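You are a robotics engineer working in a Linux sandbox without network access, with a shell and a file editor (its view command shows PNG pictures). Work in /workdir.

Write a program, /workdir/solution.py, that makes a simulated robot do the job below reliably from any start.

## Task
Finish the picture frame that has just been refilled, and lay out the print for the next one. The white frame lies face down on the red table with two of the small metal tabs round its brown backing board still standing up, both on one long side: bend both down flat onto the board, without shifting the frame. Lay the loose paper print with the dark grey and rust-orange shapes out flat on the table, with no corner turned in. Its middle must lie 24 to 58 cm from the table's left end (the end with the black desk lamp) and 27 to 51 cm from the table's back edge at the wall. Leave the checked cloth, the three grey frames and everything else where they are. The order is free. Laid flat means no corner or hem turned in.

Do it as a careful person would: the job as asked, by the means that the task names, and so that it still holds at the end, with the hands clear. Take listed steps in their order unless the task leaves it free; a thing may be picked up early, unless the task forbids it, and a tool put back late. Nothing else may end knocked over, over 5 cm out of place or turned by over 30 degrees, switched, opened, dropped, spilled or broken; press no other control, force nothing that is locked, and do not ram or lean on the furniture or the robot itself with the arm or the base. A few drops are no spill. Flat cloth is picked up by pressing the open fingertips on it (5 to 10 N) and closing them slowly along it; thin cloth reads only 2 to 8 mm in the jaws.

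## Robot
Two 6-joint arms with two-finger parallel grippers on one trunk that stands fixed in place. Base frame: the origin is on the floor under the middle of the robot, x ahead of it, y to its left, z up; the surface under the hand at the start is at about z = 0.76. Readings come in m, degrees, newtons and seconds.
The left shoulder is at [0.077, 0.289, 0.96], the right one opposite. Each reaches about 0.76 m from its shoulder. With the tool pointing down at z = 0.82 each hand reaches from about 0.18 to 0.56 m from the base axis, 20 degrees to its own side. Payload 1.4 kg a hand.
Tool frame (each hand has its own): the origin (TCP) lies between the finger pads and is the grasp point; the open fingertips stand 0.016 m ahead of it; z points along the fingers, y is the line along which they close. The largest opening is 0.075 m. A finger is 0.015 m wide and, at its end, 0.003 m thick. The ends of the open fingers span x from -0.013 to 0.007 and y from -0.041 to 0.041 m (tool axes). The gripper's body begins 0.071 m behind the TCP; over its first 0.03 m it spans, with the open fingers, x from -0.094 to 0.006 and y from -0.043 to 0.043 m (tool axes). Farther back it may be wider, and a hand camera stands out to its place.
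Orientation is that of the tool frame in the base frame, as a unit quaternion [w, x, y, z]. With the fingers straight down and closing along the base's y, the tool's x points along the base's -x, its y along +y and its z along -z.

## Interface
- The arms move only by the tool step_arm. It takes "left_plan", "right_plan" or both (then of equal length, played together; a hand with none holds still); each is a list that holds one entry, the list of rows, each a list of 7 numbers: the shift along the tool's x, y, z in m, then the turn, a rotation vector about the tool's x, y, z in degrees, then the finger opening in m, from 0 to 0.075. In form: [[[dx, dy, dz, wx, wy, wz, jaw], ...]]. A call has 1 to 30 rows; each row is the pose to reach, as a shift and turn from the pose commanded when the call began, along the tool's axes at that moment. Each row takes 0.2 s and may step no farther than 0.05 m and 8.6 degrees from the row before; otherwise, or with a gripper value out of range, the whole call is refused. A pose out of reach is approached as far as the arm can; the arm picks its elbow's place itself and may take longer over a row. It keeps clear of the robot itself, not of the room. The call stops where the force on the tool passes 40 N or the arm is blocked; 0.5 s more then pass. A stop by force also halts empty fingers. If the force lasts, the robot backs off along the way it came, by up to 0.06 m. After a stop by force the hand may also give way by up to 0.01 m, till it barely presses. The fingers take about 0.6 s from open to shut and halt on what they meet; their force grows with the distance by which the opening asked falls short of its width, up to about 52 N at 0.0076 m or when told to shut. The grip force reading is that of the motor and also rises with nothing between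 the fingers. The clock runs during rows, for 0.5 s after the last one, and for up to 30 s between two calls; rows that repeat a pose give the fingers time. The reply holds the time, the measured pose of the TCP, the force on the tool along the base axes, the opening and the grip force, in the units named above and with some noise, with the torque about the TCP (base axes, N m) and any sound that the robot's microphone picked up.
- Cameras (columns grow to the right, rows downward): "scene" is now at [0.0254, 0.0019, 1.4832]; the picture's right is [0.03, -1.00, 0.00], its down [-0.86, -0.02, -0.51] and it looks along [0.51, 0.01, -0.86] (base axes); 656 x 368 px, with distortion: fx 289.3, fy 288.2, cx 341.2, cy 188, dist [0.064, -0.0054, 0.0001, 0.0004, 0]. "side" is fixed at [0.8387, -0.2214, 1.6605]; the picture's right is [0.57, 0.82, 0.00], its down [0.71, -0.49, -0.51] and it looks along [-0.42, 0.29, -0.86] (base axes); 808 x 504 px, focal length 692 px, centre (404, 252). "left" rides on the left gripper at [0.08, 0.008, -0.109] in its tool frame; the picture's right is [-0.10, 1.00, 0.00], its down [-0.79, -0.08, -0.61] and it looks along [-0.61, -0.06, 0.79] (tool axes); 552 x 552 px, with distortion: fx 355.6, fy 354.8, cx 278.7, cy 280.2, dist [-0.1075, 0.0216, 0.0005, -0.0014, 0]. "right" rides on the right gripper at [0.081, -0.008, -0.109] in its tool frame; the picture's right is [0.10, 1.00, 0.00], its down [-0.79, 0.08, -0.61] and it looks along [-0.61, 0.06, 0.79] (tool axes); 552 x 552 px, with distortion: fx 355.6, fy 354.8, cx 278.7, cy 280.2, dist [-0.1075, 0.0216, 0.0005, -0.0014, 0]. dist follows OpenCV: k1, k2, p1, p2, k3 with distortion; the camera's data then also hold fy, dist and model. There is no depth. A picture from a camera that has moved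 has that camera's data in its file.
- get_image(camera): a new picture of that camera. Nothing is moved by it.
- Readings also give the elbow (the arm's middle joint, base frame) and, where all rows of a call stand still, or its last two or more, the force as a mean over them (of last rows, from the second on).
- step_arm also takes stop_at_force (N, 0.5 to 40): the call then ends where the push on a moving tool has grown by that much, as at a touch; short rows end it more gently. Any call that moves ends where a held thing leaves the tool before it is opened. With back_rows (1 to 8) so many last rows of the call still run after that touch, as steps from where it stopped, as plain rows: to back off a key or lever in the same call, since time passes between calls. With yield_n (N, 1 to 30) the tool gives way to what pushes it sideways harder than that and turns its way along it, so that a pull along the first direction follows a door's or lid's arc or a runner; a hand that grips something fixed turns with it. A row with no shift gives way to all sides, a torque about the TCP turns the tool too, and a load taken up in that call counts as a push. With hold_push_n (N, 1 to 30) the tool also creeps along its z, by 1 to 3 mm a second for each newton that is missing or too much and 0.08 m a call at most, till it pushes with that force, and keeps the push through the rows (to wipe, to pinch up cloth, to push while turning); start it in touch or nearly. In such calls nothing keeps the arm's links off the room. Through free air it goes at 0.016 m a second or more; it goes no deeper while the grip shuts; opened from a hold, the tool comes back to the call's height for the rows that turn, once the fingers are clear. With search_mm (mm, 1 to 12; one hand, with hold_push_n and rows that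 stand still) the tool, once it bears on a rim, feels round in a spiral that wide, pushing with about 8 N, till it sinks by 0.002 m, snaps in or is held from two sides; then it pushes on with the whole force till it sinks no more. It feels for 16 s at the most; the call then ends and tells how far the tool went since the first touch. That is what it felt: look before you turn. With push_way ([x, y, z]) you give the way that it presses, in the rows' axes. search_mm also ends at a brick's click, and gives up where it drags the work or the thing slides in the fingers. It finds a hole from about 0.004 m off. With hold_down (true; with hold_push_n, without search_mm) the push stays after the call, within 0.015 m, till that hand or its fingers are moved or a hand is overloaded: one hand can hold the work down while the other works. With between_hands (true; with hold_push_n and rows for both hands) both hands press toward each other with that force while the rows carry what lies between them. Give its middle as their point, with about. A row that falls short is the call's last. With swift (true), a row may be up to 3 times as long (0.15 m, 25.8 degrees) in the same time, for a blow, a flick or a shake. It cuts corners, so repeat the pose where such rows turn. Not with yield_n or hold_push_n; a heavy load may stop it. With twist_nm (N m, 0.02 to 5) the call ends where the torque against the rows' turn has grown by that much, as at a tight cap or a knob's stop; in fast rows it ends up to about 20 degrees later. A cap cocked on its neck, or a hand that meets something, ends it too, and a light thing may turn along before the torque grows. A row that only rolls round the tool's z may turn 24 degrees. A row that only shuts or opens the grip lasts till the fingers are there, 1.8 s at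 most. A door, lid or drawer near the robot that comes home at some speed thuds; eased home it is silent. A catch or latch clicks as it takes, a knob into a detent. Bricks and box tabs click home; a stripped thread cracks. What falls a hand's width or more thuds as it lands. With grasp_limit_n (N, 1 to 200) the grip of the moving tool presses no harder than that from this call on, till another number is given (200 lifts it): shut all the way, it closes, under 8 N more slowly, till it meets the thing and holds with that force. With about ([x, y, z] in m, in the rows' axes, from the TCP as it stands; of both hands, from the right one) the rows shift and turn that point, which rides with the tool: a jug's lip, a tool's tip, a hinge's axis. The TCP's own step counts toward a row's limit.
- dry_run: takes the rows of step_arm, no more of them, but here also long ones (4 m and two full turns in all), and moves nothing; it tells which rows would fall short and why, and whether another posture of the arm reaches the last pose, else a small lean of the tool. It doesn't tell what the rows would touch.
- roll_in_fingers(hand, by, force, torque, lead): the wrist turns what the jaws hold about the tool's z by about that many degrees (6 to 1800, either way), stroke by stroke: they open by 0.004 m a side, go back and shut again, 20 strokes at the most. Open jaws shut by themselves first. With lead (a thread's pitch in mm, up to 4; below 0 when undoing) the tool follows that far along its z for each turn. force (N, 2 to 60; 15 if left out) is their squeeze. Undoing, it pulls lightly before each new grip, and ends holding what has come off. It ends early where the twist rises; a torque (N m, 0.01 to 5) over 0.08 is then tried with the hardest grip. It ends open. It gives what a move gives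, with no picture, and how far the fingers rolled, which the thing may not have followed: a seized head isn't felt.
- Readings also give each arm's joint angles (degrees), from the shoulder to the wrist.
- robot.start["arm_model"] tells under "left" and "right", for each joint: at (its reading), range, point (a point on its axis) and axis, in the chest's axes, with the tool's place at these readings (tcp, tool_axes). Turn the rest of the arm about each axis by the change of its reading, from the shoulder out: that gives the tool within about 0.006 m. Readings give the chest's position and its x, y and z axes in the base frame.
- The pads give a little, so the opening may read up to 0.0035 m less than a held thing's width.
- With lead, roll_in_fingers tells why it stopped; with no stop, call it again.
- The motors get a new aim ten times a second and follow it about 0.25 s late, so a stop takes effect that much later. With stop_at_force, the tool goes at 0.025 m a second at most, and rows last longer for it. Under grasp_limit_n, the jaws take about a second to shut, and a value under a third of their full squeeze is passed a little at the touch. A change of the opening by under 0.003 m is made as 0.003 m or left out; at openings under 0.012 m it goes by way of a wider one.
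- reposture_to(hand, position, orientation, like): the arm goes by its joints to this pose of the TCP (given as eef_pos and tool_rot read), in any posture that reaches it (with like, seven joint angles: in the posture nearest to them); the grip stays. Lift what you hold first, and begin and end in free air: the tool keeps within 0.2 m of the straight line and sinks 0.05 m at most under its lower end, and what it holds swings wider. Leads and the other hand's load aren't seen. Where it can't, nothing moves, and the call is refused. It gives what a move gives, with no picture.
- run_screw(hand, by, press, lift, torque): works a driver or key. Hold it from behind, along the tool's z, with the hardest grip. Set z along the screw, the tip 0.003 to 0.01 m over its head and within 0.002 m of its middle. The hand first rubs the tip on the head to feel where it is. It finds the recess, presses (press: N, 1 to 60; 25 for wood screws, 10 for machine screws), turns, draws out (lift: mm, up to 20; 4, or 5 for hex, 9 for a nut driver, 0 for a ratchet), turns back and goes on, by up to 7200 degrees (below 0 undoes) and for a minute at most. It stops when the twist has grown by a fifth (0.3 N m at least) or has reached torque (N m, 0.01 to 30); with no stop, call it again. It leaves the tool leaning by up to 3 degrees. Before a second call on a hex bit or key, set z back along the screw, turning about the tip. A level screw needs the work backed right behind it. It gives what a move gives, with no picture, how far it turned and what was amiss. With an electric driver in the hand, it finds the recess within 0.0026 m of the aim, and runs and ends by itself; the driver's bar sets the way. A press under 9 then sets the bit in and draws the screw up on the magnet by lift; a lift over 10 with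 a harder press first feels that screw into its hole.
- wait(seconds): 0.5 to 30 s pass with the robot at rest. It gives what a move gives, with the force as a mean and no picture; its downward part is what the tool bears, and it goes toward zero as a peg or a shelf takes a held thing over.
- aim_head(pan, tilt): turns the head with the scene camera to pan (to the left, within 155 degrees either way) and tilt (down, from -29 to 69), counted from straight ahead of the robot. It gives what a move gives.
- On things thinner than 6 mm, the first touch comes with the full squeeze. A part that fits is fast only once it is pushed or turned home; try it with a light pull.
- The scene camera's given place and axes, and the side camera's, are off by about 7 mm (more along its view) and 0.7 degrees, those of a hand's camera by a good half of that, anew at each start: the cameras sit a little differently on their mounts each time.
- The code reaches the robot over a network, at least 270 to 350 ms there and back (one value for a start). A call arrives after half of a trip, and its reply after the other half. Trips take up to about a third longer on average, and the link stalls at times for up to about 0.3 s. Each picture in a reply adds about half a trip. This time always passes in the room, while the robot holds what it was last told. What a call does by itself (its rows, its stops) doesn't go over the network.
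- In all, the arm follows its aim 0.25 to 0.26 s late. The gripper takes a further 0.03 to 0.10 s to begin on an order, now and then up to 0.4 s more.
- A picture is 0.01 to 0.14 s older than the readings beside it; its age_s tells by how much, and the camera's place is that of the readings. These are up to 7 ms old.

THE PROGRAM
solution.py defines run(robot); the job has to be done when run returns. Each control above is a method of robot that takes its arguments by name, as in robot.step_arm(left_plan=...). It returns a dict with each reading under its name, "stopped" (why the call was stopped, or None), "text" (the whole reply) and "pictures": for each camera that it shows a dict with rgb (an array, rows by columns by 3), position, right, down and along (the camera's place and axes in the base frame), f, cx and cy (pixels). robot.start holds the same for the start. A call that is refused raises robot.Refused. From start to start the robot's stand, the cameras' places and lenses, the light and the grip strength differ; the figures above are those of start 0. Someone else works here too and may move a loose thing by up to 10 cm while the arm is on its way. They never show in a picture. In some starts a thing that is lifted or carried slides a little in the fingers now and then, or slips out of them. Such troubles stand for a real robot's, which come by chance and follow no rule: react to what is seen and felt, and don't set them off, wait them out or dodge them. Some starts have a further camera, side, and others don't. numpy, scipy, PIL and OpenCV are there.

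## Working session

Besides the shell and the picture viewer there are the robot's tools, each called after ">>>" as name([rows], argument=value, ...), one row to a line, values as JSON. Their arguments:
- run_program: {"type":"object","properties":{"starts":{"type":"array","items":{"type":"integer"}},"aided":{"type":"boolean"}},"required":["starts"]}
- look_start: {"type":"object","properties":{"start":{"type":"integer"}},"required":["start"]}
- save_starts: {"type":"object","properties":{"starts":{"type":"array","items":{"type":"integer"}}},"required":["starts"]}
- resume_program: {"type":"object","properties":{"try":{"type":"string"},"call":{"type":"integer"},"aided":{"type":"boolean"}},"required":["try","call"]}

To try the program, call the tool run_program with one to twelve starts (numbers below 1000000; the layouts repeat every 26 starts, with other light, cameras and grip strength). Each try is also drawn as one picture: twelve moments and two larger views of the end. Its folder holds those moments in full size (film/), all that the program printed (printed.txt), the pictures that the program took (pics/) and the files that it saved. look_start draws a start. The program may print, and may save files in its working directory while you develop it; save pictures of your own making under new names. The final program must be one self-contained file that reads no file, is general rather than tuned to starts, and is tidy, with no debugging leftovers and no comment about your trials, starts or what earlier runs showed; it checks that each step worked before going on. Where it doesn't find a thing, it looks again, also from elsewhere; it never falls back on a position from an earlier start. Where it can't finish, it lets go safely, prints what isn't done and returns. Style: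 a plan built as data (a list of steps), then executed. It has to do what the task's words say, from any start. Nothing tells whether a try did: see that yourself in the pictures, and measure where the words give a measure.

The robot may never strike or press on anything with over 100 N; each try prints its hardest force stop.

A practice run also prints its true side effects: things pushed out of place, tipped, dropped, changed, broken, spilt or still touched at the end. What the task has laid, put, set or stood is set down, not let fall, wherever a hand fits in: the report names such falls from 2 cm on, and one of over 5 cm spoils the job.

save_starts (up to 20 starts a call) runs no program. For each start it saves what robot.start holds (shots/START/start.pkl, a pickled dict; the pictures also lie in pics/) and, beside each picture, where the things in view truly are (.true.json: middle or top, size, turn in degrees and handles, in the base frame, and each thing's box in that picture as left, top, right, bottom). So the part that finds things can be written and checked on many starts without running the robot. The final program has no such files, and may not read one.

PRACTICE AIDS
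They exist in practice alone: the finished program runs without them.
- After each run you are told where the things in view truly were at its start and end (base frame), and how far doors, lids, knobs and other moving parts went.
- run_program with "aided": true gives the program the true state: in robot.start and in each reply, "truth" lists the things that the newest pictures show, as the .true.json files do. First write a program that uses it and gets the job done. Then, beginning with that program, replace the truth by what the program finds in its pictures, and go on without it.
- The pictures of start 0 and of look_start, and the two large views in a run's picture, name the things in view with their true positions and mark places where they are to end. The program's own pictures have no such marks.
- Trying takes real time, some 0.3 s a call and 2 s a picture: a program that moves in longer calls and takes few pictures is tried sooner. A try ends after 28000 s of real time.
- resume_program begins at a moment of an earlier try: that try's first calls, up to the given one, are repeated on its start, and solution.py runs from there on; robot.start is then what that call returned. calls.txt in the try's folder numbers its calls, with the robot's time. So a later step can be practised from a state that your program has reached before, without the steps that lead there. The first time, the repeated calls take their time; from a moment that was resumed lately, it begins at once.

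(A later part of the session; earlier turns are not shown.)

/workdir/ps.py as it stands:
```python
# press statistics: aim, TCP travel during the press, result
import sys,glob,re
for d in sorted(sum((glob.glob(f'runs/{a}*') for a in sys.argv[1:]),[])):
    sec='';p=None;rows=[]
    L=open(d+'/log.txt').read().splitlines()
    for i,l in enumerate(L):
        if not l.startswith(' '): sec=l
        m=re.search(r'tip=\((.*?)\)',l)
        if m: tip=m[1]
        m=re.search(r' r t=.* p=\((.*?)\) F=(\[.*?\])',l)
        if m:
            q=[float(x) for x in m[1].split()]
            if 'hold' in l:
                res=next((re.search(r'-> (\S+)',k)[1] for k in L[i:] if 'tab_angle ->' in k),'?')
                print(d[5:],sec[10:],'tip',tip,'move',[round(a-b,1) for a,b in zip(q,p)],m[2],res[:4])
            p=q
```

>>> run_program(starts=[105,1015,1002,1059,1011,1048,1022,1034], aided=true)

```text
start 105: the program ran to its end; ended at 138 s after 102 calls; force stops 0; side effects: none; picture: runs/034_start105/film.png
truly, at the start (base frame, m): rust abstract print middle [0.611, -0.031, 0.761], its own corners [[0.467, 0.081, 0.761], [0.457, -0.129, 0.761], [0.754, -0.142, 0.761], [0.764, 0.068, 0.761]], 100% lying open; near left table part top [0.515, 0.27, 0.76], turned -90.0 degrees; white frame upper left tab middle [0.425, -0.284, 0.779], turned to 90.0 degrees (shut 0.0, open 92.0); white frame backing board middle [0.35, -0.39, 0.77], turned -90.0 degrees; white frame pane middle [0.35, -0.39, 0.768], turned -90.0 degrees; white picture frame middle [0.35, -0.39, 0.768], turned -90.0 degrees; white frame bottom tab middle [0.206, -0.39, 0.772], turned to -0.0 degrees (shut 0.0, open 92.0); white frame lower right tab middle [0.275, -0.49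, 0.772], turned to -0.0 degrees (shut 0.0, open 92.0); checked cloth middle [0.499, -0.182, 0.766], its own corners [[0.564, -0.228, 0.765], [0.581, -0.256, 0.763], [0.586, -0.25, 0.761], [0.502, -0.171, 0.77]], 26% lying open; white frame top tab middle [0.494, -0.435, 0.772], turned to -0.0 degrees (shut 0.0, open 92.0); white frame upper right tab middle [0.425, -0.49, 0.772], turned to -0.0 degrees (shut 0.0, open 92.0)
truly, at the end (base frame, m): rust abstract print middle [0.537, 0.235, 0.76], its own corners [[0.388, 0.34, 0.76], [0.389, 0.13, 0.76], [0.686, 0.131, 0.76], [0.685, 0.341, 0.761]], 100% lying open; near left table part top [0.515, 0.27, 0.76], turned -90.0 degrees; white frame upper left tab middle [0.426, -0.289, 0.772], turned to -0.0 degrees (shut 0.0, open 92.0); white frame lower left tab middle [0.276, -0.289, 0.772], turned to -0.0 degrees (shut 0.0, open 92.0); white frame lower right tab middle [0.276, -0.49, 0.772], turned to -0.0 degrees (shut 0.0, open 92.0); white frame bottom tab middle [0.207, -0.39, 0.772], turned to -0.0 degrees (shut 0.0, open 92.0); white frame backing board middle [0.351, -0.39, 0.77], turned -90.0 degrees; white frame pane middle [0.351, -0.39, 0.768], turned -90.0 degrees; white picture frame middle [0.351, -0.39, 0.768], turned -90.0 degrees; white frame upper right tab middle [0.426, -0.49, 0.772], turned to -0.0 degrees (shut 0.0, open 92.0); spray bottle trigger middle [0.424, 0.636, 0.985], turned to -0.0 degrees (shut 0.0, open 20.0); spray bottle middle [0.43, 0.6, 0.895], turned -80.0 degrees; dry-wipe marker middle [0.476, 0.496, 0.769], turned -108.0 degrees; marker cap middle [0.525, 0.48, 0.769], turned -108.0 degrees; tumbler middle [0.58, 0.51, 0.806], turned -90.0 degrees; checked cloth middle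 [0.499, -0.182, 0.766], its own corners [[0.564, -0.228, 0.765], [0.581, -0.256, 0.763], [0.586, -0.25, 0.761], [0.502, -0.171, 0.77]], 26% lying open
truly, parts that move: white frame upper left tab turns from 0 (shut) to 92 (open) degrees: 90 at the start, -0 to 90 on the way, -0 at the end; white frame bottom tab turns from 0 (shut) to 92 (open) degrees: -0 at the start, -0 to -0 on the way, -0 at the end; white frame lower right tab turns from 0 (shut) to 92 (open) degrees: -0 at the start, -0 to -0 on the way, -0 at the end; white frame top tab turns from 0 (shut) to 92 (open) degrees: -0 at the start, -0 to -0 on the way, -0 at the end; white frame upper right tab turns from 0 (shut) to 92 (open) degrees: -0 at the start, -0 to -0 on the way, -0 at the end; spray bottle trigger turns from 0 (shut) to 20 (open) degrees: -0 at the start, -0 to -0 on the way, -0 at the end; white frame lower left tab turns from 0 (shut) to 92 (open) degrees: 90 at the start, -0 to 90 on the way, -0 at the end; white frame hanger ring turns from 0 (shut) to 165 (open) degrees: -0 at the start, -0 to -0 on the way, -0 at the end
Done.

start 1015: the program ran to its end; ended at 144 s after 105 calls; force stops 0; side effects: none; picture: runs/034_start1015/film.png
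truly, at the start (base frame, m): rust abstract print middle [0.611, -0.03, 0.761], its own corners [[0.467, 0.081, 0.761], [0.457, -0.129, 0.761], [0.754, -0.142, 0.761], [0.764, 0.068, 0.761]], 100% lying open; near left table part top [0.515, 0.27, 0.76], turned -90.0 degrees; white frame upper left tab middle [0.425, -0.284, 0.779], turned to 90.0 degrees (shut 0.0, open 92.0); white frame bottom tab middle [0.206, -0.39, 0.772], turned to -0.0 degrees (shut 0.0, open 92.0); white frame backing board middle [0.35, -0.39, 0.77], turned -90.0 degrees; white frame pane middle [0.35, -0.39, 0.768], turned -90.0 degrees; white picture frame middle [0.35, -0.39, 0.768], turned -90.0 degrees; white frame lower right tab middle [0.275, -0.49, 0.772], turned to -0.0 degrees (shut 0.0, open 92.0); checked cloth middle [0.499, -0.182, 0.766], its own corners [[0.564, -0.228, 0.765], [0.581, -0.256, 0.763], [0.587, -0.25, 0.761], [0.502, -0.171, 0.77]], 26% lying open; white frame upper right tab middle [0.425, -0.49, 0.772], turned to -0.0 degrees (shut 0.0, open 92.0); white frame top tab middle [0.494, -0.435, 0.772], turned to -0.0 degrees (shut 0.0, open 92.0)
truly, at the end (base frame, m): rust abstract print middle [0.541, 0.229, 0.76], its own corners [[0.391, 0.331, 0.76], [0.395, 0.121, 0.76], [0.692, 0.126, 0.76], [0.688, 0.336, 0.761]], 100% lying open; near left table part top [0.515, 0.27, 0.76], turned -90.0 degrees; white frame upper left tab middle [0.425, -0.289, 0.772], turned to -0.0 degrees (shut 0.0, open 92.0); white frame lower left tab middle [0.275, -0.289, 0.772], turned to -0.0 degrees (shut 0.0, open 92.0); white frame lower right tab middle [0.275, -0.489, 0.772], turned to -0.0 degrees (shut 0.0, open 92.0); white frame bottom tab middle [0.206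, -0.389, 0.772], turned to -0.0 degrees (shut 0.0, open 92.0); white frame backing board middle [0.35, -0.39, 0.77], turned -90.0 degrees; white frame pane middle [0.35, -0.39, 0.768], turned -90.0 degrees; white picture frame middle [0.35, -0.389, 0.768], turned -90.0 degrees; white frame upper right tab middle [0.425, -0.49, 0.772], turned to -0.0 degrees (shut 0.0, open 92.0); spray bottle middle [0.43, 0.6, 0.895], turned -80.0 degrees; dry-wipe marker middle [0.476, 0.496, 0.769], turned -108.0 degrees; marker cap middle [0.525, 0.48, 0.769], turned -108.0 degrees; tumbler middle [0.58, 0.51, 0.806], turned -90.0 degrees; checked cloth middle [0.499, -0.182, 0.766], its own corners [[0.564, -0.228, 0.765], [0.581, -0.256, 0.763], [0.587, -0.25, 0.761], [0.502, -0.171, 0.77]], 26% lying open
truly, parts that move: white frame upper left tab turns from 0 (shut) to 92 (open) degrees: 90 at the start, -0 to 90 on the way, -0 at the end; white frame bottom tab turns from 0 (shut) to 92 (open) degrees: -0 at the start, -0 to -0 on the way, -0 at the end; white frame lower right tab turns from 0 (shut) to 92 (open) degrees: -0 at the start, -0 to -0 on the way, -0 at the end; white frame upper right tab turns from 0 (shut) to 92 (open) degrees: -0 at the start, -0 to -0 on the way, -0 at the end; white frame top tab turns from 0 (shut) to 92 (open) degrees: -0 at the start, -0 to -0 on the way, -0 at the end; spray bottle trigger turns from 0 (shut) to 20 (open) degrees: -0 at the start, -0 to -0 on the way, -0 at the end; white frame lower left tab turns from 0 (shut) to 92 (open) degrees: 90 at the start, -0 to 90 on the way, -0 at the end; white frame hanger ring turns from 0 (shut) to 165 (open) degrees: -0 at the start, -0 to -0 on the way, -0 at the end
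Done.

start 1002: the program ran to its end; ended at 167 s after 113 calls; force stops 0; side effects: none; picture: runs/034_start1002/film.png
truly, at the start (base frame, m): rust abstract print middle [0.661, -0.031, 0.761], its own corners [[0.517, 0.081, 0.761], [0.507, -0.129, 0.761], [0.804, -0.142, 0.761], [0.814, 0.068, 0.761]], 100% lying open; near left table part top [0.565, 0.27, 0.76], turned -90.0 degrees; white frame bottom tab middle [0.256, -0.39, 0.772], turned to -0.0 degrees (shut 0.0, open 92.0); white frame backing board middle [0.4, -0.39, 0.77], turned -90.0 degrees; white picture frame middle [0.4, -0.39, 0.768], turned -90.0 degrees; checked cloth middle [0.549, -0.182, 0.766], its own corners [[0.614, -0.228, 0.765], [0.631, -0.256, 0.763], [0.636, -0.25, 0.761], [0.552, -0.171, 0.77]], 26% lying open; right table drawer middle [0.397, -0.233, 0.671], slid to 0.0 (shut 0.0, open 0.34); white frame upper right tab middle [0.475, -0.49, 0.772], turned to -0.0 degrees (shut 0.0, open 92.0)
truly, at the end (base frame, m): rust abstract print middle [0.571, 0.214, 0.76], its own corners [[0.46, 0.358, 0.76], [0.398, 0.157, 0.76], [0.682, 0.069, 0.76], [0.744, 0.27, 0.761]], 100% lying open; near left table part top [0.565, 0.27, 0.76], turned -90.0 degrees; white frame upper left tab middle [0.474, -0.29, 0.772], turned to -0.0 degrees (shut 0.0, open 92.0); white frame lower left tab middle [0.324, -0.291, 0.772], turned to -0.0 degrees (shut 0.0, open 92.0); white frame bottom tab middle [0.255, -0.391, 0.772], turned to -0.0 degrees (shut 0.0, open 92.0); white frame lower right tab middle [0.324, -0.491, 0.772], turned to -0.0 degrees (shut 0.0, open 92.0); white frame backing board middle [0.399, -0.391, 0.77], turned -90.0 degrees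; white picture frame middle [0.399, -0.391, 0.768], turned -90.0 degrees; spray bottle middle [0.48, 0.6, 0.895], turned -80.0 degrees; left table drawer middle [0.397, 0.34, 0.671], slid to 0.0 (shut 0.0, open 0.34); dry-wipe marker middle [0.526, 0.496, 0.769], turned -108.0 degrees; right table drawer middle [0.397, -0.233, 0.671], slid to 0.0 (shut 0.0, open 0.34); marker cap middle [0.575, 0.48, 0.769], turned -108.0 degrees
truly, parts that move: white frame bottom tab turns from 0 (shut) to 92 (open) degrees: -0 at the start, -0 to -0 on the way, -0 at the end; right table drawer slides from 0 (shut) to 340 (open) mm: 0 at the start, 0 to 0 on the way, 0 at the end; white frame upper right tab turns from 0 (shut) to 92 (open) degrees: -0 at the start, -0 to -0 on the way, -0 at the end; left table drawer slides from 0 (shut) to 340 (open) mm: 0 at the start, 0 to 0 on the way, 0 at the end; white frame lower left tab turns from 0 (shut) to 92 (open) degrees: 90 at the start, -0 to 90.3 on the way, -0 at the end; white frame lower right tab turns from 0 (shut) to 92 (open) degrees: -0 at the start, -0 to -0 on the way, -0 at the end; white frame hanger ring turns from 0 (shut) to 165 (open) degrees: -0 at the start, -0 to -0 on the way, -0 at the end; white frame top tab turns from 0 (shut) to 92 (open) degrees: -0 at the start, -0 to -0 on the way, -0 at the end
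Done.

start 1059: the program ran to its end; ended at 141 s after 102 calls; force stops 0; side effects: none; picture: runs/034_start1059/film.png
truly, at the start (base frame, m): rust abstract print middle [0.661, -0.031, 0.761], its own corners [[0.517, 0.081, 0.761], [0.507, -0.129, 0.761], [0.804, -0.142, 0.761], [0.814, 0.068, 0.761]], 100% lying open; near left table part top [0.565, 0.27, 0.76], turned -90.0 degrees; white frame bottom tab middle [0.256, -0.39, 0.772], turned to -0.0 degrees (shut 0.0, open 92.0); white frame backing board middle [0.4, -0.39, 0.77], turned -90.0 degrees; white frame pane middle [0.4, -0.39, 0.768], turned -90.0 degrees; white picture frame middle [0.4, -0.39, 0.768], turned -90.0 degrees; checked cloth middle [0.549, -0.182, 0.766], its own corners [[0.614, -0.228, 0.765], [0.631, -0.256, 0.763], [0.636, -0.25, 0.761], [0.552, -0.171, 0.77]], 26% lying open; right table drawer middle [0.397, -0.233, 0.671], slid to 0.0 (shut 0.0, open 0.34); white frame hanger ring middle [0.517, -0.39, 0.773], turned to -0.0 degrees (shut 0.0, open 165.0); white frame top tab middle [0.544, -0.435, 0.772], turned to -0.0 degrees (shut 0.0, open 92.0); white frame upper right tab middle [0.475, -0.49, 0.772], turned to -0.0 degrees (shut 0.0, open 92.0)
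truly, at the end (base frame, m): rust abstract print middle [0.591, 0.228, 0.76], its own corners [[0.445, 0.337, 0.76], [0.44, 0.127, 0.76], [0.736, 0.12, 0.76], [0.742, 0.329, 0.761]], 100% lying open; near left table part top [0.565, 0.27, 0.76], turned -90.0 degrees; white frame upper left tab middle [0.474, -0.288, 0.772], turned to -0.0 degrees (shut 0.0, open 92.0); white frame lower left tab middle [0.324, -0.288, 0.772], turned to -0.0 degrees (shut 0.0, open 92.0); white frame bottom tab middle [0.255, -0.389, 0.772], turned to -0.0 degrees (shut 0.0, open 92.0); white frame lower right tab middle [0.324, -0.489, 0.772], turned to -0.0 degrees (shut 0.0, open 92.0); white frame backing board middle [0.398, -0.389, 0.77], turned -90.0 degrees; white picture frame middle [0.399, -0.389, 0.768], turned -90.0 degrees; white frame upper right tab middle [0.474, -0.489, 0.772], turned to -0.0 degrees (shut 0.0, open 92.0); white frame hanger ring middle [0.515, -0.388, 0.773], turned to -0.0 degrees (shut 0.0, open 165.0); spray bottle middle [0.48, 0.6, 0.895], turned -80.0 degrees; left table drawer middle [0.397, 0.34, 0.671], slid to 0.0 (shut 0.0, open 0.34); dry-wipe marker middle [0.526, 0.496, 0.769], turned -108.0 degrees; marker cap middle [0.575, 0.48, 0.769], turned -108.0 degrees; right table drawer middle [0.397, -0.233, 0.671], slid to 0.0 (shut 0.0, open 0.34)
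truly, parts that move: white frame bottom tab turns from 0 (shut) to 92 (open) degrees: -0 at the start, -0 to -0 on the way, -0 at the end; right table drawer slides from 0 (shut) to 340 (open) mm: 0 at the start, 0 to 0 on the way, 0 at the end; white frame hanger ring turns from 0 (shut) to 165 (open) degrees: -0 at the start, -0 to -0 on the way, -0 at the end; white frame top tab turns from 0 (shut) to 92 (open) degrees: -0 at the start, -0 to -0 on the way, -0 at the end; white frame upper right tab turns from 0 (shut) to 92 (open) degrees: -0 at the start, -0 to -0 on the way, -0 at the end; spray bottle trigger turns from 0 (shut) to 20 (open) degrees: -0 at the start, -0 to -0 on the way, -0 at the end; left table drawer slides from 0 (shut) to 340 (open) mm: 0 at the start, 0 to 0 on the way, 0 at the end; white frame lower left tab turns from 0 (shut) to 92 (open) degrees: 90 at the start, -0 to 90 on the way, -0 at the end
Done.

start 1011: the program ran to its end; ended at 138 s after 101 calls; force stops 0; side effects: none; picture: runs/034_start1011/film.png
truly, at the start (base frame, m): rust abstract print middle [0.661, -0.031, 0.761], its own corners [[0.517, 0.081, 0.761], [0.507, -0.129, 0.761], [0.804, -0.142, 0.761], [0.814, 0.068, 0.761]], 100% lying open; near left table part top [0.565, 0.27, 0.76], turned -90.0 degrees; white frame upper left tab middle [0.475, -0.284, 0.779], turned to 90.0 degrees (shut 0.0, open 92.0); white frame bottom tab middle [0.256, -0.39, 0.772], turned to -0.0 degrees (shut 0.0, open 92.0); white frame backing board middle [0.4, -0.39, 0.77], turned -90.0 degrees; white frame pane middle [0.4, -0.39, 0.768], turned -90.0 degrees; white picture frame middle [0.4, -0.39, 0.768], turned -90.0 degrees;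 white frame lower right tab middle [0.325, -0.49, 0.772], turned to -0.0 degrees (shut 0.0, open 92.0); white frame hanger ring middle [0.517, -0.39, 0.773], turned to -0.0 degrees (shut 0.0, open 165.0); right table drawer middle [0.397, -0.233, 0.671], slid to 0.0 (shut 0.0, open 0.34); checked cloth middle [0.549, -0.182, 0.766], its own corners [[0.614, -0.228, 0.765], [0.631, -0.256, 0.763], [0.636, -0.25, 0.761], [0.552, -0.171, 0.77]], 26% lying open; white frame upper right tab middle [0.475, -0.49, 0.772], turned to -0.0 degrees (shut 0.0, open 92.0)
truly, at the end (base frame, m): rust abstract print middle [0.577, 0.211, 0.76], its own corners [[0.442, 0.333, 0.76], [0.417, 0.124, 0.76], [0.712, 0.089, 0.76], [0.737, 0.297, 0.761]], 100% lying open; near left table part top [0.565, 0.27, 0.76], turned -90.0 degrees; white frame upper left tab middle [0.476, -0.289, 0.772], turned to -0.0 degrees (shut 0.0, open 92.0); white frame lower left tab middle [0.326, -0.289, 0.772], turned to -0.0 degrees (shut 0.0, open 92.0); white frame bottom tab middle [0.256, -0.389, 0.772], turned to -0.0 degrees (shut 0.0, open 92.0); white frame lower right tab middle [0.325, -0.489, 0.772], turned to -0.0 degrees (shut 0.0, open 92.0); white frame backing board middle [0.4, -0.389, 0.77], turned -90.0 degrees; white picture frame middle [0.4, -0.389, 0.768], turned -90.0 degrees; white frame upper right tab middle [0.475, -0.49, 0.772], turned to -0.0 degrees (shut 0.0, open 92.0); spray bottle middle [0.48, 0.6, 0.895], turned -80.0 degrees; white frame hanger ring middle [0.517, -0.389, 0.773], turned to -0.0 degrees (shut 0.0, open 165.0); dry-wipe marker middle [0.526, 0.496, 0.769], turned -108.0 degrees; marker cap middle [0.575, 0.48, 0.769], turned -108.0 degrees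; right table drawer middle [0.397, -0.233, 0.671], slid to 0.0 (shut 0.0, open 0.34)
truly, parts that move: white frame upper left tab turns from 0 (shut) to 92 (open) degrees: 90 at the start, -0 to 90 on the way, -0 at the end; white frame bottom tab turns from 0 (shut) to 92 (open) degrees: -0 at the start, -0 to -0 on the way, -0 at the end; white frame lower right tab turns from 0 (shut) to 92 (open) degrees: -0 at the start, -0 to -0 on the way, -0 at the end; white frame hanger ring turns from 0 (shut) to 165 (open) degrees: -0 at the start, -0 to -0 on the way, -0 at the end; right table drawer slides from 0 (shut) to 340 (open) mm: 0 at the start, 0 to 0 on the way, 0 at the end; white frame upper right tab turns from 0 (shut) to 92 (open) degrees: -0 at the start, -0 to -0 on the way, -0 at the end; spray bottle trigger turns from 0 (shut) to 20 (open) degrees: -0 at the start, -0 to -0 on the way, -0 at the end; white frame lower left tab turns from 0 (shut) to 92 (open) degrees: 90 at the start, -0 to 90 on the way, -0 at the end
Done.

start 1048: the program ran to its end; ended at 252 s after 172 calls; force stops 0; side effects: frame white was pushed out of place; picture: runs/034_start1048/film.png
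truly, at the start (base frame, m): rust abstract print middle [0.661, -0.031, 0.761], its own corners [[0.517, 0.081, 0.761], [0.507, -0.129, 0.761], [0.804, -0.142, 0.761], [0.814, 0.068, 0.761]], 100% lying open; near left table part top [0.565, 0.27, 0.76], turned -90.0 degrees; white frame upper left tab middle [0.475, -0.284, 0.779], turned to 90.0 degrees (shut 0.0, open 92.0); white frame bottom tab middle [0.256, -0.39, 0.772], turned to -0.0 degrees (shut 0.0, open 92.0); white frame backing board middle [0.4, -0.39, 0.77], turned -90.0 degrees; white frame pane middle [0.4, -0.39, 0.768], turned -90.0 degrees; white picture frame middle [0.4, -0.39, 0.768], turned -90.0 degrees; white frame lower right tab middle [0.325, -0.49, 0.772], turned to -0.0 degrees (shut 0.0, open 92.0); right table drawer middle [0.397, -0.233, 0.671], slid to 0.0 (shut 0.0, open 0.34); white frame hanger ring middle [0.517, -0.39, 0.773], turned to -0.0 degrees (shut 0.0, open 165.0); checked cloth middle [0.549, -0.182, 0.766], its own corners [[0.614, -0.228, 0.765], [0.631, -0.256, 0.763], [0.636, -0.25, 0.761], [0.552, -0.171, 0.77]], 26% lying open; white frame upper right tab middle [0.475, -0.49, 0.772], turned to -0.0 degrees (shut 0.0, open 92.0)
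truly, at the end (base frame, m): rust abstract print middle [0.562, 0.206, 0.76], its own corners [[0.469, 0.362, 0.76], [0.384, 0.17, 0.76], [0.655, 0.05, 0.76], [0.741, 0.241, 0.761]], 100% lying open; near left table part top [0.565, 0.27, 0.76], turned -90.0 degrees; white frame upper left tab middle [0.409, -0.292, 0.776], turned to 39.5 degrees (shut 0.0, open 92.0); white frame lower left tab middle [0.261, -0.317, 0.772], turned to -0.0 degrees (shut 0.0, open 92.0); white frame bottom tab middle [0.209, -0.428, 0.772], turned to -0.0 degrees (shut 0.0, open 92.0); white frame lower right tab middle [0.293, -0.515, 0.772], turned to -0.0 degrees (shut 0.0, open 92.0); white frame backing board middle [0.35, -0.406, 0.77], turned -81.0 degrees; white frame pane middle [0.352, -0.403, 0.768], turned -81.0 degrees; white picture frame middle [0.351, -0.404, 0.768], turned -81.0 degrees; white frame hanger ring middle [0.465, -0.387, 0.773], turned to -0.0 degrees (shut 0.0, open 165.0); white frame top tab middle [0.501, -0.425, 0.772], turned to -0.0 degrees (shut 0.0, open 92.0); spray bottle middle [0.48, 0.6, 0.895], turned -80.0 degrees; dry-wipe marker middle [0.526, 0.496, 0.769], turned -108.0 degrees; marker cap middle [0.575, 0.48, 0.769], turned -108.0 degrees; right table drawer middle [0.397, -0.233, 0.671], slid to 0.0 (shut 0.0, open 0.34)
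truly, parts that move: white frame upper left tab turns from 0 (shut) to 92 (open) degrees: 90 at the start, 39.5 to 90 on the way, 39.5 at the end; white frame bottom tab turns from 0 (shut) to 92 (open) degrees: -0 at the start, -0 to -0 on the way, -0 at the end; white frame lower right tab turns from 0 (shut) to 92 (open) degrees: -0 at the start, -0 to -0 on the way, -0 at the end; right table drawer slides from 0 (shut) to 340 (open) mm: 0 at the start, 0 to 0 on the way, 0 at the end; white frame hanger ring turns from 0 (shut) to 165 (open) degrees: -0 at the start, -0 to -0 on the way, -0 at the end; white frame upper right tab turns from 0 (shut) to 92 (open) degrees: -0 at the start, -0 to -0 on the way, -0 at the end; spray bottle trigger turns from 0 (shut) to 20 (open) degrees: -0 at the start, -0 to -0 on the way, -0 at the end; white frame lower left tab turns from 0 (shut) to 92 (open) degrees: 90 at the start, -0 to 90 on the way, -0 at the end
tip the near tab over: the frame is not where it was
Not done: press the far tab flat

start 1022: the program ran to its end; ended at 142 s after 107 calls; force stops 0; side effects: none; picture: runs/034_start1022/film.png
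truly, at the start (base frame, m): rust abstract print middle [0.661, -0.031, 0.761], its own corners [[0.517, 0.081, 0.761], [0.507, -0.129, 0.761], [0.804, -0.142, 0.761], [0.814, 0.068, 0.761]], 100% lying open; near left table part top [0.565, 0.27, 0.76], turned -90.0 degrees; white frame lower left tab middle [0.325, -0.284, 0.779], turned to 90.0 degrees (shut 0.0, open 92.0); white frame bottom tab middle [0.256, -0.39, 0.772], turned to -0.0 degrees (shut 0.0, open 92.0); white frame backing board middle [0.4, -0.39, 0.77], turned -90.0 degrees; white frame pane middle [0.4, -0.39, 0.768], turned -90.0 degrees; white picture frame middle [0.4, -0.39, 0.768], turned -90.0 degrees; checked cloth middle [0.549, -0.182, 0.766], its own corners [[0.614, -0.228, 0.765], [0.631, -0.256, 0.763], [0.636, -0.25, 0.761], [0.552, -0.171, 0.77]], 26% lying open; right table drawer middle [0.397, -0.233, 0.671], slid to 0.0 (shut 0.0, open 0.34); white frame hanger ring middle [0.517, -0.39, 0.773], turned to -0.0 degrees (shut 0.0, open 165.0); white frame lower right tab middle [0.325, -0.49, 0.772], turned to -0.0 degrees (shut 0.0, open 92.0); white frame top tab middle [0.544, -0.435, 0.772], turned to -0.0 degrees (shut 0.0, open 92.0); white frame upper right tab middle [0.475, -0.49, 0.772], turned to -0.0 degrees (shut 0.0, open 92.0)
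truly, at the end (base frame, m): rust abstract print middle [0.577, 0.216, 0.76], its own corners [[0.435, 0.329, 0.76], [0.423, 0.119, 0.76], [0.72, 0.103, 0.76], [0.731, 0.313, 0.761]], 100% lying open; near left table part top [0.565, 0.27, 0.76], turned -90.0 degrees; white frame upper left tab middle [0.475, -0.29, 0.772], turned to -0.0 degrees (shut 0.0, open 92.0); white frame lower left tab middle [0.325, -0.289, 0.772], turned to -0.0 degrees (shut 0.0, open 92.0); white frame bottom tab middle [0.255, -0.389, 0.772], turned to -0.0 degrees (shut 0.0, open 92.0); white frame lower right tab middle [0.323, -0.49, 0.772], turned to -0.0 degrees (shut 0.0, open 92.0); white frame backing board middle [0.398, -0.389, 0.77], turned -90.0 degrees; white frame pane middle [0.399, -0.39, 0.768], turned -90.0 degrees; white picture frame middle [0.399, -0.39, 0.768], turned -90.0 degrees; spray bottle middle [0.48, 0.6, 0.895], turned -80.0 degrees; dry-wipe marker middle [0.526, 0.496, 0.769], turned -108.0 degrees; marker cap middle [0.575, 0.48, 0.769], turned -108.0 degrees; right table drawer middle [0.397, -0.233, 0.671], slid to 0.0 (shut 0.0, open 0.34)
truly, parts that move: white frame lower left tab turns from 0 (shut) to 92 (open) degrees: 90 at the start, -0 to 90 on the way, -0 at the end; white frame bottom tab turns from 0 (shut) to 92 (open) degrees: -0 at the start, -0 to -0 on the way, -0 at the end; right table drawer slides from 0 (shut) to 340 (open) mm: 0 at the start, 0 to 0 on the way, 0 at the end; white frame hanger ring turns from 0 (shut) to 165 (open) degrees: -0 at the start, -0 to -0 on the way, -0 at the end; white frame lower right tab turns from 0 (shut) to 92 (open) degrees: -0 at the start, -0 to -0 on the way, -0 at the end; white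 frame top tab turns from 0 (shut) to 92 (open) degrees: -0 at the start, -0 to -0 on the way, -0 at the end; white frame upper right tab turns from 0 (shut) to 92 (open) degrees: -0 at the start, -0 to -0 on the way, -0 at the end; spray bottle trigger turns from 0 (shut) to 20 (open) degrees: -0 at the start, -0 to -0 on the way, -0 at the end
Done.

start 1034: the program ran to its end; ended at 150 s after 111 calls; force stops 0; side effects: none; picture: runs/034_start1034/film.png
truly, at the start (base frame, m): rust abstract print middle [0.661, -0.031, 0.761], its own corners [[0.517, 0.081, 0.761], [0.507, -0.129, 0.761], [0.804, -0.142, 0.761], [0.814, 0.068, 0.761]], 100% lying open; near left table part top [0.565, 0.27, 0.76], turned -90.0 degrees; white frame lower left tab middle [0.325, -0.284, 0.779], turned to 90.0 degrees (shut 0.0, open 92.0); white frame bottom tab middle [0.256, -0.39, 0.772], turned to -0.0 degrees (shut 0.0, open 92.0); white frame backing board middle [0.4, -0.39, 0.77], turned -90.0 degrees; white frame pane middle [0.4, -0.39, 0.768], turned -90.0 degrees; white picture frame middle [0.4, -0.39, 0.768], turned -90.0 degrees; checked cloth middle [0.549, -0.182, 0.766], its own corners [[0.614, -0.228, 0.765], [0.631, -0.256, 0.763], [0.636, -0.25, 0.761], [0.552, -0.171, 0.77]], 26% lying open; right table drawer middle [0.397, -0.233, 0.671], slid to 0.0 (shut 0.0, open 0.34); white frame hanger ring middle [0.517, -0.39, 0.773], turned to -0.0 degrees (shut 0.0, open 165.0); white frame top tab middle [0.544, -0.435, 0.772], turned to -0.0 degrees (shut 0.0, open 92.0); white frame upper right tab middle [0.475, -0.49, 0.772], turned to -0.0 degrees (shut 0.0, open 92.0)
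truly, at the end (base frame, m): rust abstract print middle [0.6, 0.238, 0.76], its own corners [[0.452, 0.343, 0.76], [0.452, 0.133, 0.76], [0.749, 0.133, 0.76], [0.749, 0.343, 0.761]], 100% lying open; near left table part top [0.565, 0.27, 0.76], turned -90.0 degrees; white frame upper left tab middle [0.476, -0.289, 0.772], turned to -0.0 degrees (shut 0.0, open 92.0); white frame lower left tab middle [0.326, -0.289, 0.772], turned to -0.0 degrees (shut 0.0, open 92.0); white frame bottom tab middle [0.257, -0.389, 0.772], turned to -0.0 degrees (shut 0.0, open 92.0); white frame lower right tab middle [0.327, -0.49, 0.772], turned to -0.0 degrees (shut 0.0, open 92.0); white frame backing board middle [0.401, -0.388, 0.77], turned -90.0 degrees; white frame pane middle [0.401, -0.388, 0.768], turned -90.0 degrees; white picture frame middle [0.401, -0.389, 0.768], turned -90.0 degrees; white frame upper right tab middle [0.477, -0.489, 0.772], turned to -0.0 degrees (shut 0.0, open 92.0); spray bottle middle [0.48, 0.6, 0.895], turned -80.0 degrees; left table drawer middle [0.397, 0.34, 0.671], slid to 0.0 (shut 0.0, open 0.34); white frame top tab middle [0.546, -0.434, 0.772], turned to -0.0 degrees (shut 0.0, open 92.0); dry-wipe marker middle [0.526, 0.496, 0.769], turned -108.0 degrees; marker cap middle [0.575, 0.48, 0.769], turned -108.0 degrees; right table drawer middle [0.397, -0.233, 0.671], slid to 0.0 (shut 0.0, open 0.34)
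truly, parts that move: white frame lower left tab turns from 0 (shut) to 92 (open) degrees: 90 at the start, -0 to 90 on the way, -0 at the end; white frame bottom tab turns from 0 (shut) to 92 (open) degrees: -0 at the start, -0 to -0 on the way, -0 at the end; right table drawer slides from 0 (shut) to 340 (open) mm: 0 at the start, 0 to 0 on the way, 0 at the end; white frame hanger ring turns from 0 (shut) to 165 (open) degrees: -0 at the start, -0 to -0 on the way, -0 at the end; white frame top tab turns from 0 (shut) to 92 (open) degrees: -0 at the start, -0 to -0 on the way, -0 at the end; white frame upper right tab turns from 0 (shut) to 92 (open) degrees: -0 at the start, -0 to -0 on the way, -0 at the end; spray bottle trigger turns from 0 (shut) to 20 (open) degrees: -0 at the start, -0 to -0 on the way, -0 at the end; left table drawer slides from 0 (shut) to 340 (open) mm: 0 at the start, 0 to 0 on the way, 0 at the end
Done.
```

```bash
cd /workdir && python fr.py 034 | tail -60 && python ps.py 034 && wc -l prog.py
```

```text
   press 2x(72.9 96.6 11.0) F17.9 [u=-0.0 seen 3 fr(0,2,0)] 
   tip_t 4x(-75.9 107.2 1.7) G47.4/39.7 d(0.4,1.8,0.1) d(1.3,0.5,-0.1) d(1.3,0.5,-0.1) d(1.3,0.5,-0.1) d(1.3,0.5,-0.0) d(1.3,0.5,-0.0) [l=38.5,u=-0.0 seen 40 fr(1,0,0)] 
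   press 4x(-76.9 97.3 11.1) F19.7 [l=-0.0,u=-0.0 seen 5 fr(1,0,0)] d(1.2,0.4,-0.0) 
   slide F5.7 F9.8 cl=[0.499, -0.182] pr=[0.537, 0.235] seen[0.5533, 0.235 ] 
   Done.
034_start1002 turn=[ 0.6  3.4 -4.3] 
   tip_t 4x(75.0 105.9 2.8) G49.7/41.1 d(-0.0,-0.4,-0.0) d(0.4,-0.8,-0.2) d(1.1,-1.2,-0.3) d(1.2,-1.2,-0.3) d(2.3,-0.1,-0.3) d(2.7,1.0,-0.2) d(2.7,1.1,-0.2) d(1.3,1.5,-0.1) [u=38.6 seen 39 fr(1,1,0)] 
   press 3x(74.3 97.3 10.0) F18.3 [u=-0.0 seen 1 fr(1,1,0)] 
   tip_t 5x(-75.3 107.0 2.2) G50.0/40.7 d(0.9,2.0,-0.1) d(1.4,0.9,-0.1) d(1.4,0.9,-0.1) d(1.5,0.8,-0.1) d(1.8,0.3,-0.1) d(2.4,-0.5,0.0) d(2.4,-0.5,-0.0) d(1.7,-0.2,-0.0) [l=38.9,u=-0.0 seen 40 fr(-1,-1,0)] 
   press 4x(-74.5 96.7 11.1) F19.0 [l=-0.0,u=-0.0 seen 1 fr(-1,-1,0)] d(-0.8,-0.6,0.2) 
   slide F5.2 F8.8 pr=[0.571, 0.214] seen[0.5821, 0.2113] 
   Done.
034_start1011 turn=[ 0.9 -1.2 -0.3] 
   tip_t 3x(73.1 105.7 2.4) G54.2/43.3 d(-0.1,-0.5,-0.0) d(0.8,-1.7,-0.3) d(0.8,-1.7,-0.3) d(0.8,-1.7,-0.3) d(0.8,-1.7,-0.3) d(1.2,0.1,-0.1) [u=38.3 seen 38 fr(1,0,0)] 
   press 3x(73.5 96.3 9.5) F16.9 [u=-0.0 seen 3 fr(1,0,0)] 
   tip_t 4x(-74.0 106.1 1.9) G54.2/43.9 d(0.8,-0.4,0.1) d(1.3,-2.3,0.2) d(1.4,-2.3,0.2) d(1.4,-2.2,0.1) d(1.6,-0.6,-0.1) d(1.4,1.1,-0.3) d(1.4,1.1,-0.3) d(0.9,1.0,-0.2) [l=39.0,u=-0.0 seen 42 fr(0,1,0)] 
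   press 3x(-73.8 97.8 11.3) F21.1 [l=-0.0,u=-0.0 seen 1 fr(0,1,0)] d(0.5,0.8,-0.2) 
   slide F4.6 F8.6 pr=[0.577, 0.211] seen[0.5845, 0.2145] 
   Done.
034_start1015 turn=[ 2.2 -0.4  1.7] 
   tip_t 3x(74.2 106.8 1.7) G48.9/37.6 d(-0.5,0.7,0.3) d(2.7,-2.5,-0.6) d(2.6,-2.5,-0.6) d(2.3,-2.3,-0.5) d(1.0,-0.4,-0.1) d(0.0,1.7,0.3) d(-0.0,1.7,0.3) d(-0.1,1.7,0.3) [u=40.6 seen 44 fr(1,1,0)] 
   press 2x(71.9 98.0 10.3) F17.3 [u=-0.0 seen 5 fr(1,1,0)] 
   tip_t 3x(-76.2 107.0 3.0) G47.3/38.5 d(-0.4,0.9,0.3) d(1.6,-1.7,0.1) d(1.8,-2.2,0.1) d(1.9,-2.2,0.1) d(2.1,-0.1,-0.1) d(1.9,1.4,-0.3) d(2.0,1.4,-0.3) d(1.6,1.4,-0.3) [l=42.4,u=-0.0 seen 48 fr(0,1,0)] 
   press 4x(-75.9 98.6 12.8) F20.5 [l=-0.0,u=-0.0 seen 5 fr(0,1,0)] d(0.3,0.8,-0.1) 
   slide F5.3 F8.3 cl=[0.499, -0.182] pr=[0.541, 0.229] seen[0.5546, 0.2356] 
   Done.
034_start1022 turn=[ 0.2 -7.9 -4.9] 
   tip_t 3x(75.5 106.1 3.2) G49.7/36.9 d(0.3,-1.1,-0.2) d(1.5,-2.2,-0.4) d(1.4,-3.4,-0.6) d(1.4,-3.5,-0.6) d(1.2,-3.4,-0.6) d(0.6,-2.9,-0.5) d(0.2,-2.1,-0.3) d(-0.7,-1.2,-0.1) [l=90.0,u=39.9 seen 42 fr(-1,-1,0)] 
   press 3x(72.8 97.2 9.0) F17.9 [l=90.0,u=-0.0 seen 4 fr(-1,-1,0)] 
   tip_t 4x(-75.2 106.0 1.7) G50.6/40.4 d(-0.6,-1.6,-0.0) d(-0.6,-2.1,0.0) d(-0.6,-2.1,0.0) d(-0.6,-2.1,0.0) d(-0.5,-2.1,0.0) d(-0.5,-1.9,-0.0) d(-0.6,-1.8,-0.0) d(-0.5,-1.4,-0.1) [l=41.2,u=-0.0 seen 43 fr(-1,0,0)] 
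   press 3x(-76.1 97.8 12.4) F19.9 [l=-0.0,u=-0.0 seen 3 fr(-1,0,0)] d(-1.0,-0.0,-0.4) 
   slide F4.3 F8.9 pr=[0.577, 0.216] seen[0.5807, 0.214 ] 
   Done.
034_start1034 turn=[-0.5  2.1  1.8] 
   tip_t 4x(75.2 106.0 4.0) G55.5/45.6 d(-0.1,-1.1,-0.0) d(0.8,-2.0,-0.3) d(0.9,-2.0,-0.4) d(0.9,-1.6,-0.3) d(1.7,1.8,-0.2) d(1.7,3.5,0.0) d(1.7,3.5,0.0) d(1.6,3.5,0.0) [l=90.0,u=38.3 seen 40 fr(2,3,0)] 
   press 5x(75.0 95.6 11.3) F17.1 [l=90.0,u=-0.0 seen 3 fr(2,3,0)] 
   tip_t 4x(-76.7 106.5 0.7) G55.8/45.1 d(1.3,2.2,0.2) d(2.0,0.7,0.1) d(2.1,0.6,0.1) d(2.1,0.6,0.1) d(2.0,0.7,0.1) d(1.8,1.1,0.1) d(1.7,1.0,0.1) d(1.4,0.9,0.1) [l=37.1,u=-0.0 seen 38 fr(1,1,0)] 
   press 2x(-76.0 97.8 9.2) F18.2 [l=-0.0,u=-0.0 seen 3 fr(1,1,0)] d(1.4,1.0,0.2) 
   slide F3.5 F8.3 pr=[0.6, 0.238] seen[0.6224, 0.2312] 
   Done.
034_start1048 turn=[ 0.1 -7.7 -5.6] 
   tip_t 3x(76.2 105.3 2.8) G50.7/35.6 d(0.5,-1.1,-0.2) d(1.1,-3.2,-0.4) d(0.8,-4.5,-0.5) d(0.6,-4.7,-0.5) d(0.3,-4.2,-0.4) d(-1.1,-0.9,0.1) [u=39.8 seen 41 fr(-1,-1,0)] 
   press 2x(76.0 97.8 10.4) F16.5 [u=39.8 seen 41 fr(-8,-1,1)] 
   press 2x(73.7 97.8 12.9) F22.1 [u=39.7 seen 40 fr(-17,-4,3)] 
   press 5x(75.3 97.1 10.3) F25.5 [u=39.6 seen 40 fr(-29,-7,6)] 
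   press 5x(74.5 97.7 11.4) F26.8 [u=39.5 seen 40 fr(-38,-10,8)] 
   press 4x(74.1 96.6 10.8) F27.3 [u=39.5 seen 40 fr(-45,-14,9)] 
   tip_t 
   tip_t 6x(-75.0 105.7 2.3) G50.2/37.5 d(-0.0,-0.8,0.1) d(0.1,-0.8,0.1) d(0.1,-0.9,0.1) d(0.1,-0.9,0.1) d(0.0,-0.8,0.1) d(-2.7,2.2,-0.4) d(-2.8,2.1,-0.4) d(-2.7,2.2,-0.5) [l=36.9,u=39.5 seen 38 fr(-49,-14,9)] 
   press 4x(-77.9 96.9 10.2) F21.2 [l=-0.0,u=39.5 seen 1 fr(-49,-14,9)] d(-3.4,0.2,-0.1) 
   slide F4.0 F9.8 pr=[0.562, 0.206] seen[0.5755, 0.2036] 
   tip the near tab over: the frame is not where it was
Not done: press the far tab flat
034_start1059 turn=[0.  1.  4.1] 
   tip_t 3x(73.7 106.7 1.0) G49.7/40.1 d(-0.0,0.1,0.0) d(0.8,-0.8,-0.2) d(0.8,-0.9,-0.2) d(1.1,-1.0,-0.2) d(1.1,-1.0,-0.2) d(1.1,-0.6,-0.1) [u=38.3 seen 39 fr(1,0,0)] 
   press 3x(74.9 96.8 10.2) F18.0 [u=-0.0 seen 5 fr(1,0,0)] 
   tip_t 3x(-73.7 106.3 1.8) G49.6/40.0 d(1.1,-0.4,-0.1) d(1.4,-1.8,-0.0) d(1.3,-1.8,-0.0) d(1.4,-1.7,-0.1) d(1.6,1.5,-0.4) d(1.4,2.2,-0.4) d(1.3,2.2,-0.4) d(0.6,2.1,-0.2) [l=36.8,u=-0.0 seen 37 fr(-1,1,0)] 
   press 4x(-76.4 96.9 9.9) F21.0 [l=-0.0,u=-0.0 seen 1 fr(-1,1,0)] d(-0.8,1.5,0.0) 
   slide F4.8 F8.7 pr=[0.591, 0.228] seen[0.5907, 0.2408] 
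   Done.
034_start1002 (0, 0) tip 74.3 97.3 10.0 move [2.8, -4.6, -17.2] [1.5, 1.0, 18.3] 1.06
034_start1002 (1, 0) tip -74.5 96.7 11.1 move [4.0, -4.0, -17.1] [1.7, 1.6, 19.0] 1.11
034_start1011 (0, 0) tip 73.5 96.3 9.5 move [3.4, -3.8, -15.7] [2.0, 1.2, 16.9] 2.83
034_start1011 (1, 0) tip -73.8 97.8 11.3 move [3.1, -4.9, -17.2] [3.3, 0.9, 21.1] 1.01
034_start1015 (0, 0) tip 71.9 98.0 10.3 move [3.2, -4.9, -16.6] [1.5, 0.7, 17.3] 4.90
034_start1015 (1, 0) tip -75.9 98.6 12.8 move [2.6, -5.4, -19.3] [1.5, 1.3, 20.5] 4.82
034_start1022 (0, 0) tip 72.8 97.2 9.0 move [2.4, -3.0, -11.4] [2.4, 1.0, 17.9] 4.10
034_start1022 (1, 0) tip -76.1 97.8 12.4 move [2.4, -4.5, -17.5] [2.4, 1.3, 19.9] 2.95
034_start1034 (0, 0) tip 75.0 95.6 11.3 move [2.5, -3.9, -16.7] [3.2, 0.1, 17.1] 2.97
034_start1034 (1, 0) tip -76.0 97.8 9.2 move [-0.1, -3.7, -14.6] [1.6, 1.0, 18.2] 3.01
034_start1048 (0, 0) tip 76.0 97.8 10.4 move [2.8, -1.7, -14.2] [3.4, 2.2, 16.5] 40.6
034_start1048 (0, 1) tip 73.7 97.8 12.9 move [3.8, -1.6, -16.5] [1.9, 2.2, 22.1] 40.3
034_start1048 (0, 2) tip 75.3 97.1 10.3 move [2.0, -0.8, -12.6] [0.5, 2.2, 25.5] 40.1
034_start1048 (0, 3) tip 74.5 97.7 11.4 move [3.0, -0.8, -10.5] [0.5, 2.2, 26.8] 39.9
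034_start1048 (0, 4) tip 74.1 96.6 10.8 move [3.9, -0.5, -7.9] [-0.6, 2.2, 27.3] 39.5
034_start1048 (1, 0) tip -77.9 96.9 10.2 move [3.3, -3.0, -14.4] [1.9, 2.1, 21.2] 1.00
034_start105 (0, 0) tip 72.9 96.6 11.0 move [2.2, -4.4, -18.3] [3.0, 1.3, 17.9] 3.13
034_start105 (1, 0) tip -76.9 97.3 11.1 move [2.5, -4.5, -18.7] [1.4, 1.4, 19.7] 5.07
034_start1059 (0, 0) tip 74.9 96.8 10.2 move [3.0, -5.0, -16.5] [2.4, 1.3, 18.0] 4.76
034_start1059 (1, 0) tip -76.4 96.9 9.9 move [4.2, -3.1, -15.4] [2.5, 1.3, 21.0] 1.06
868 prog.py
```

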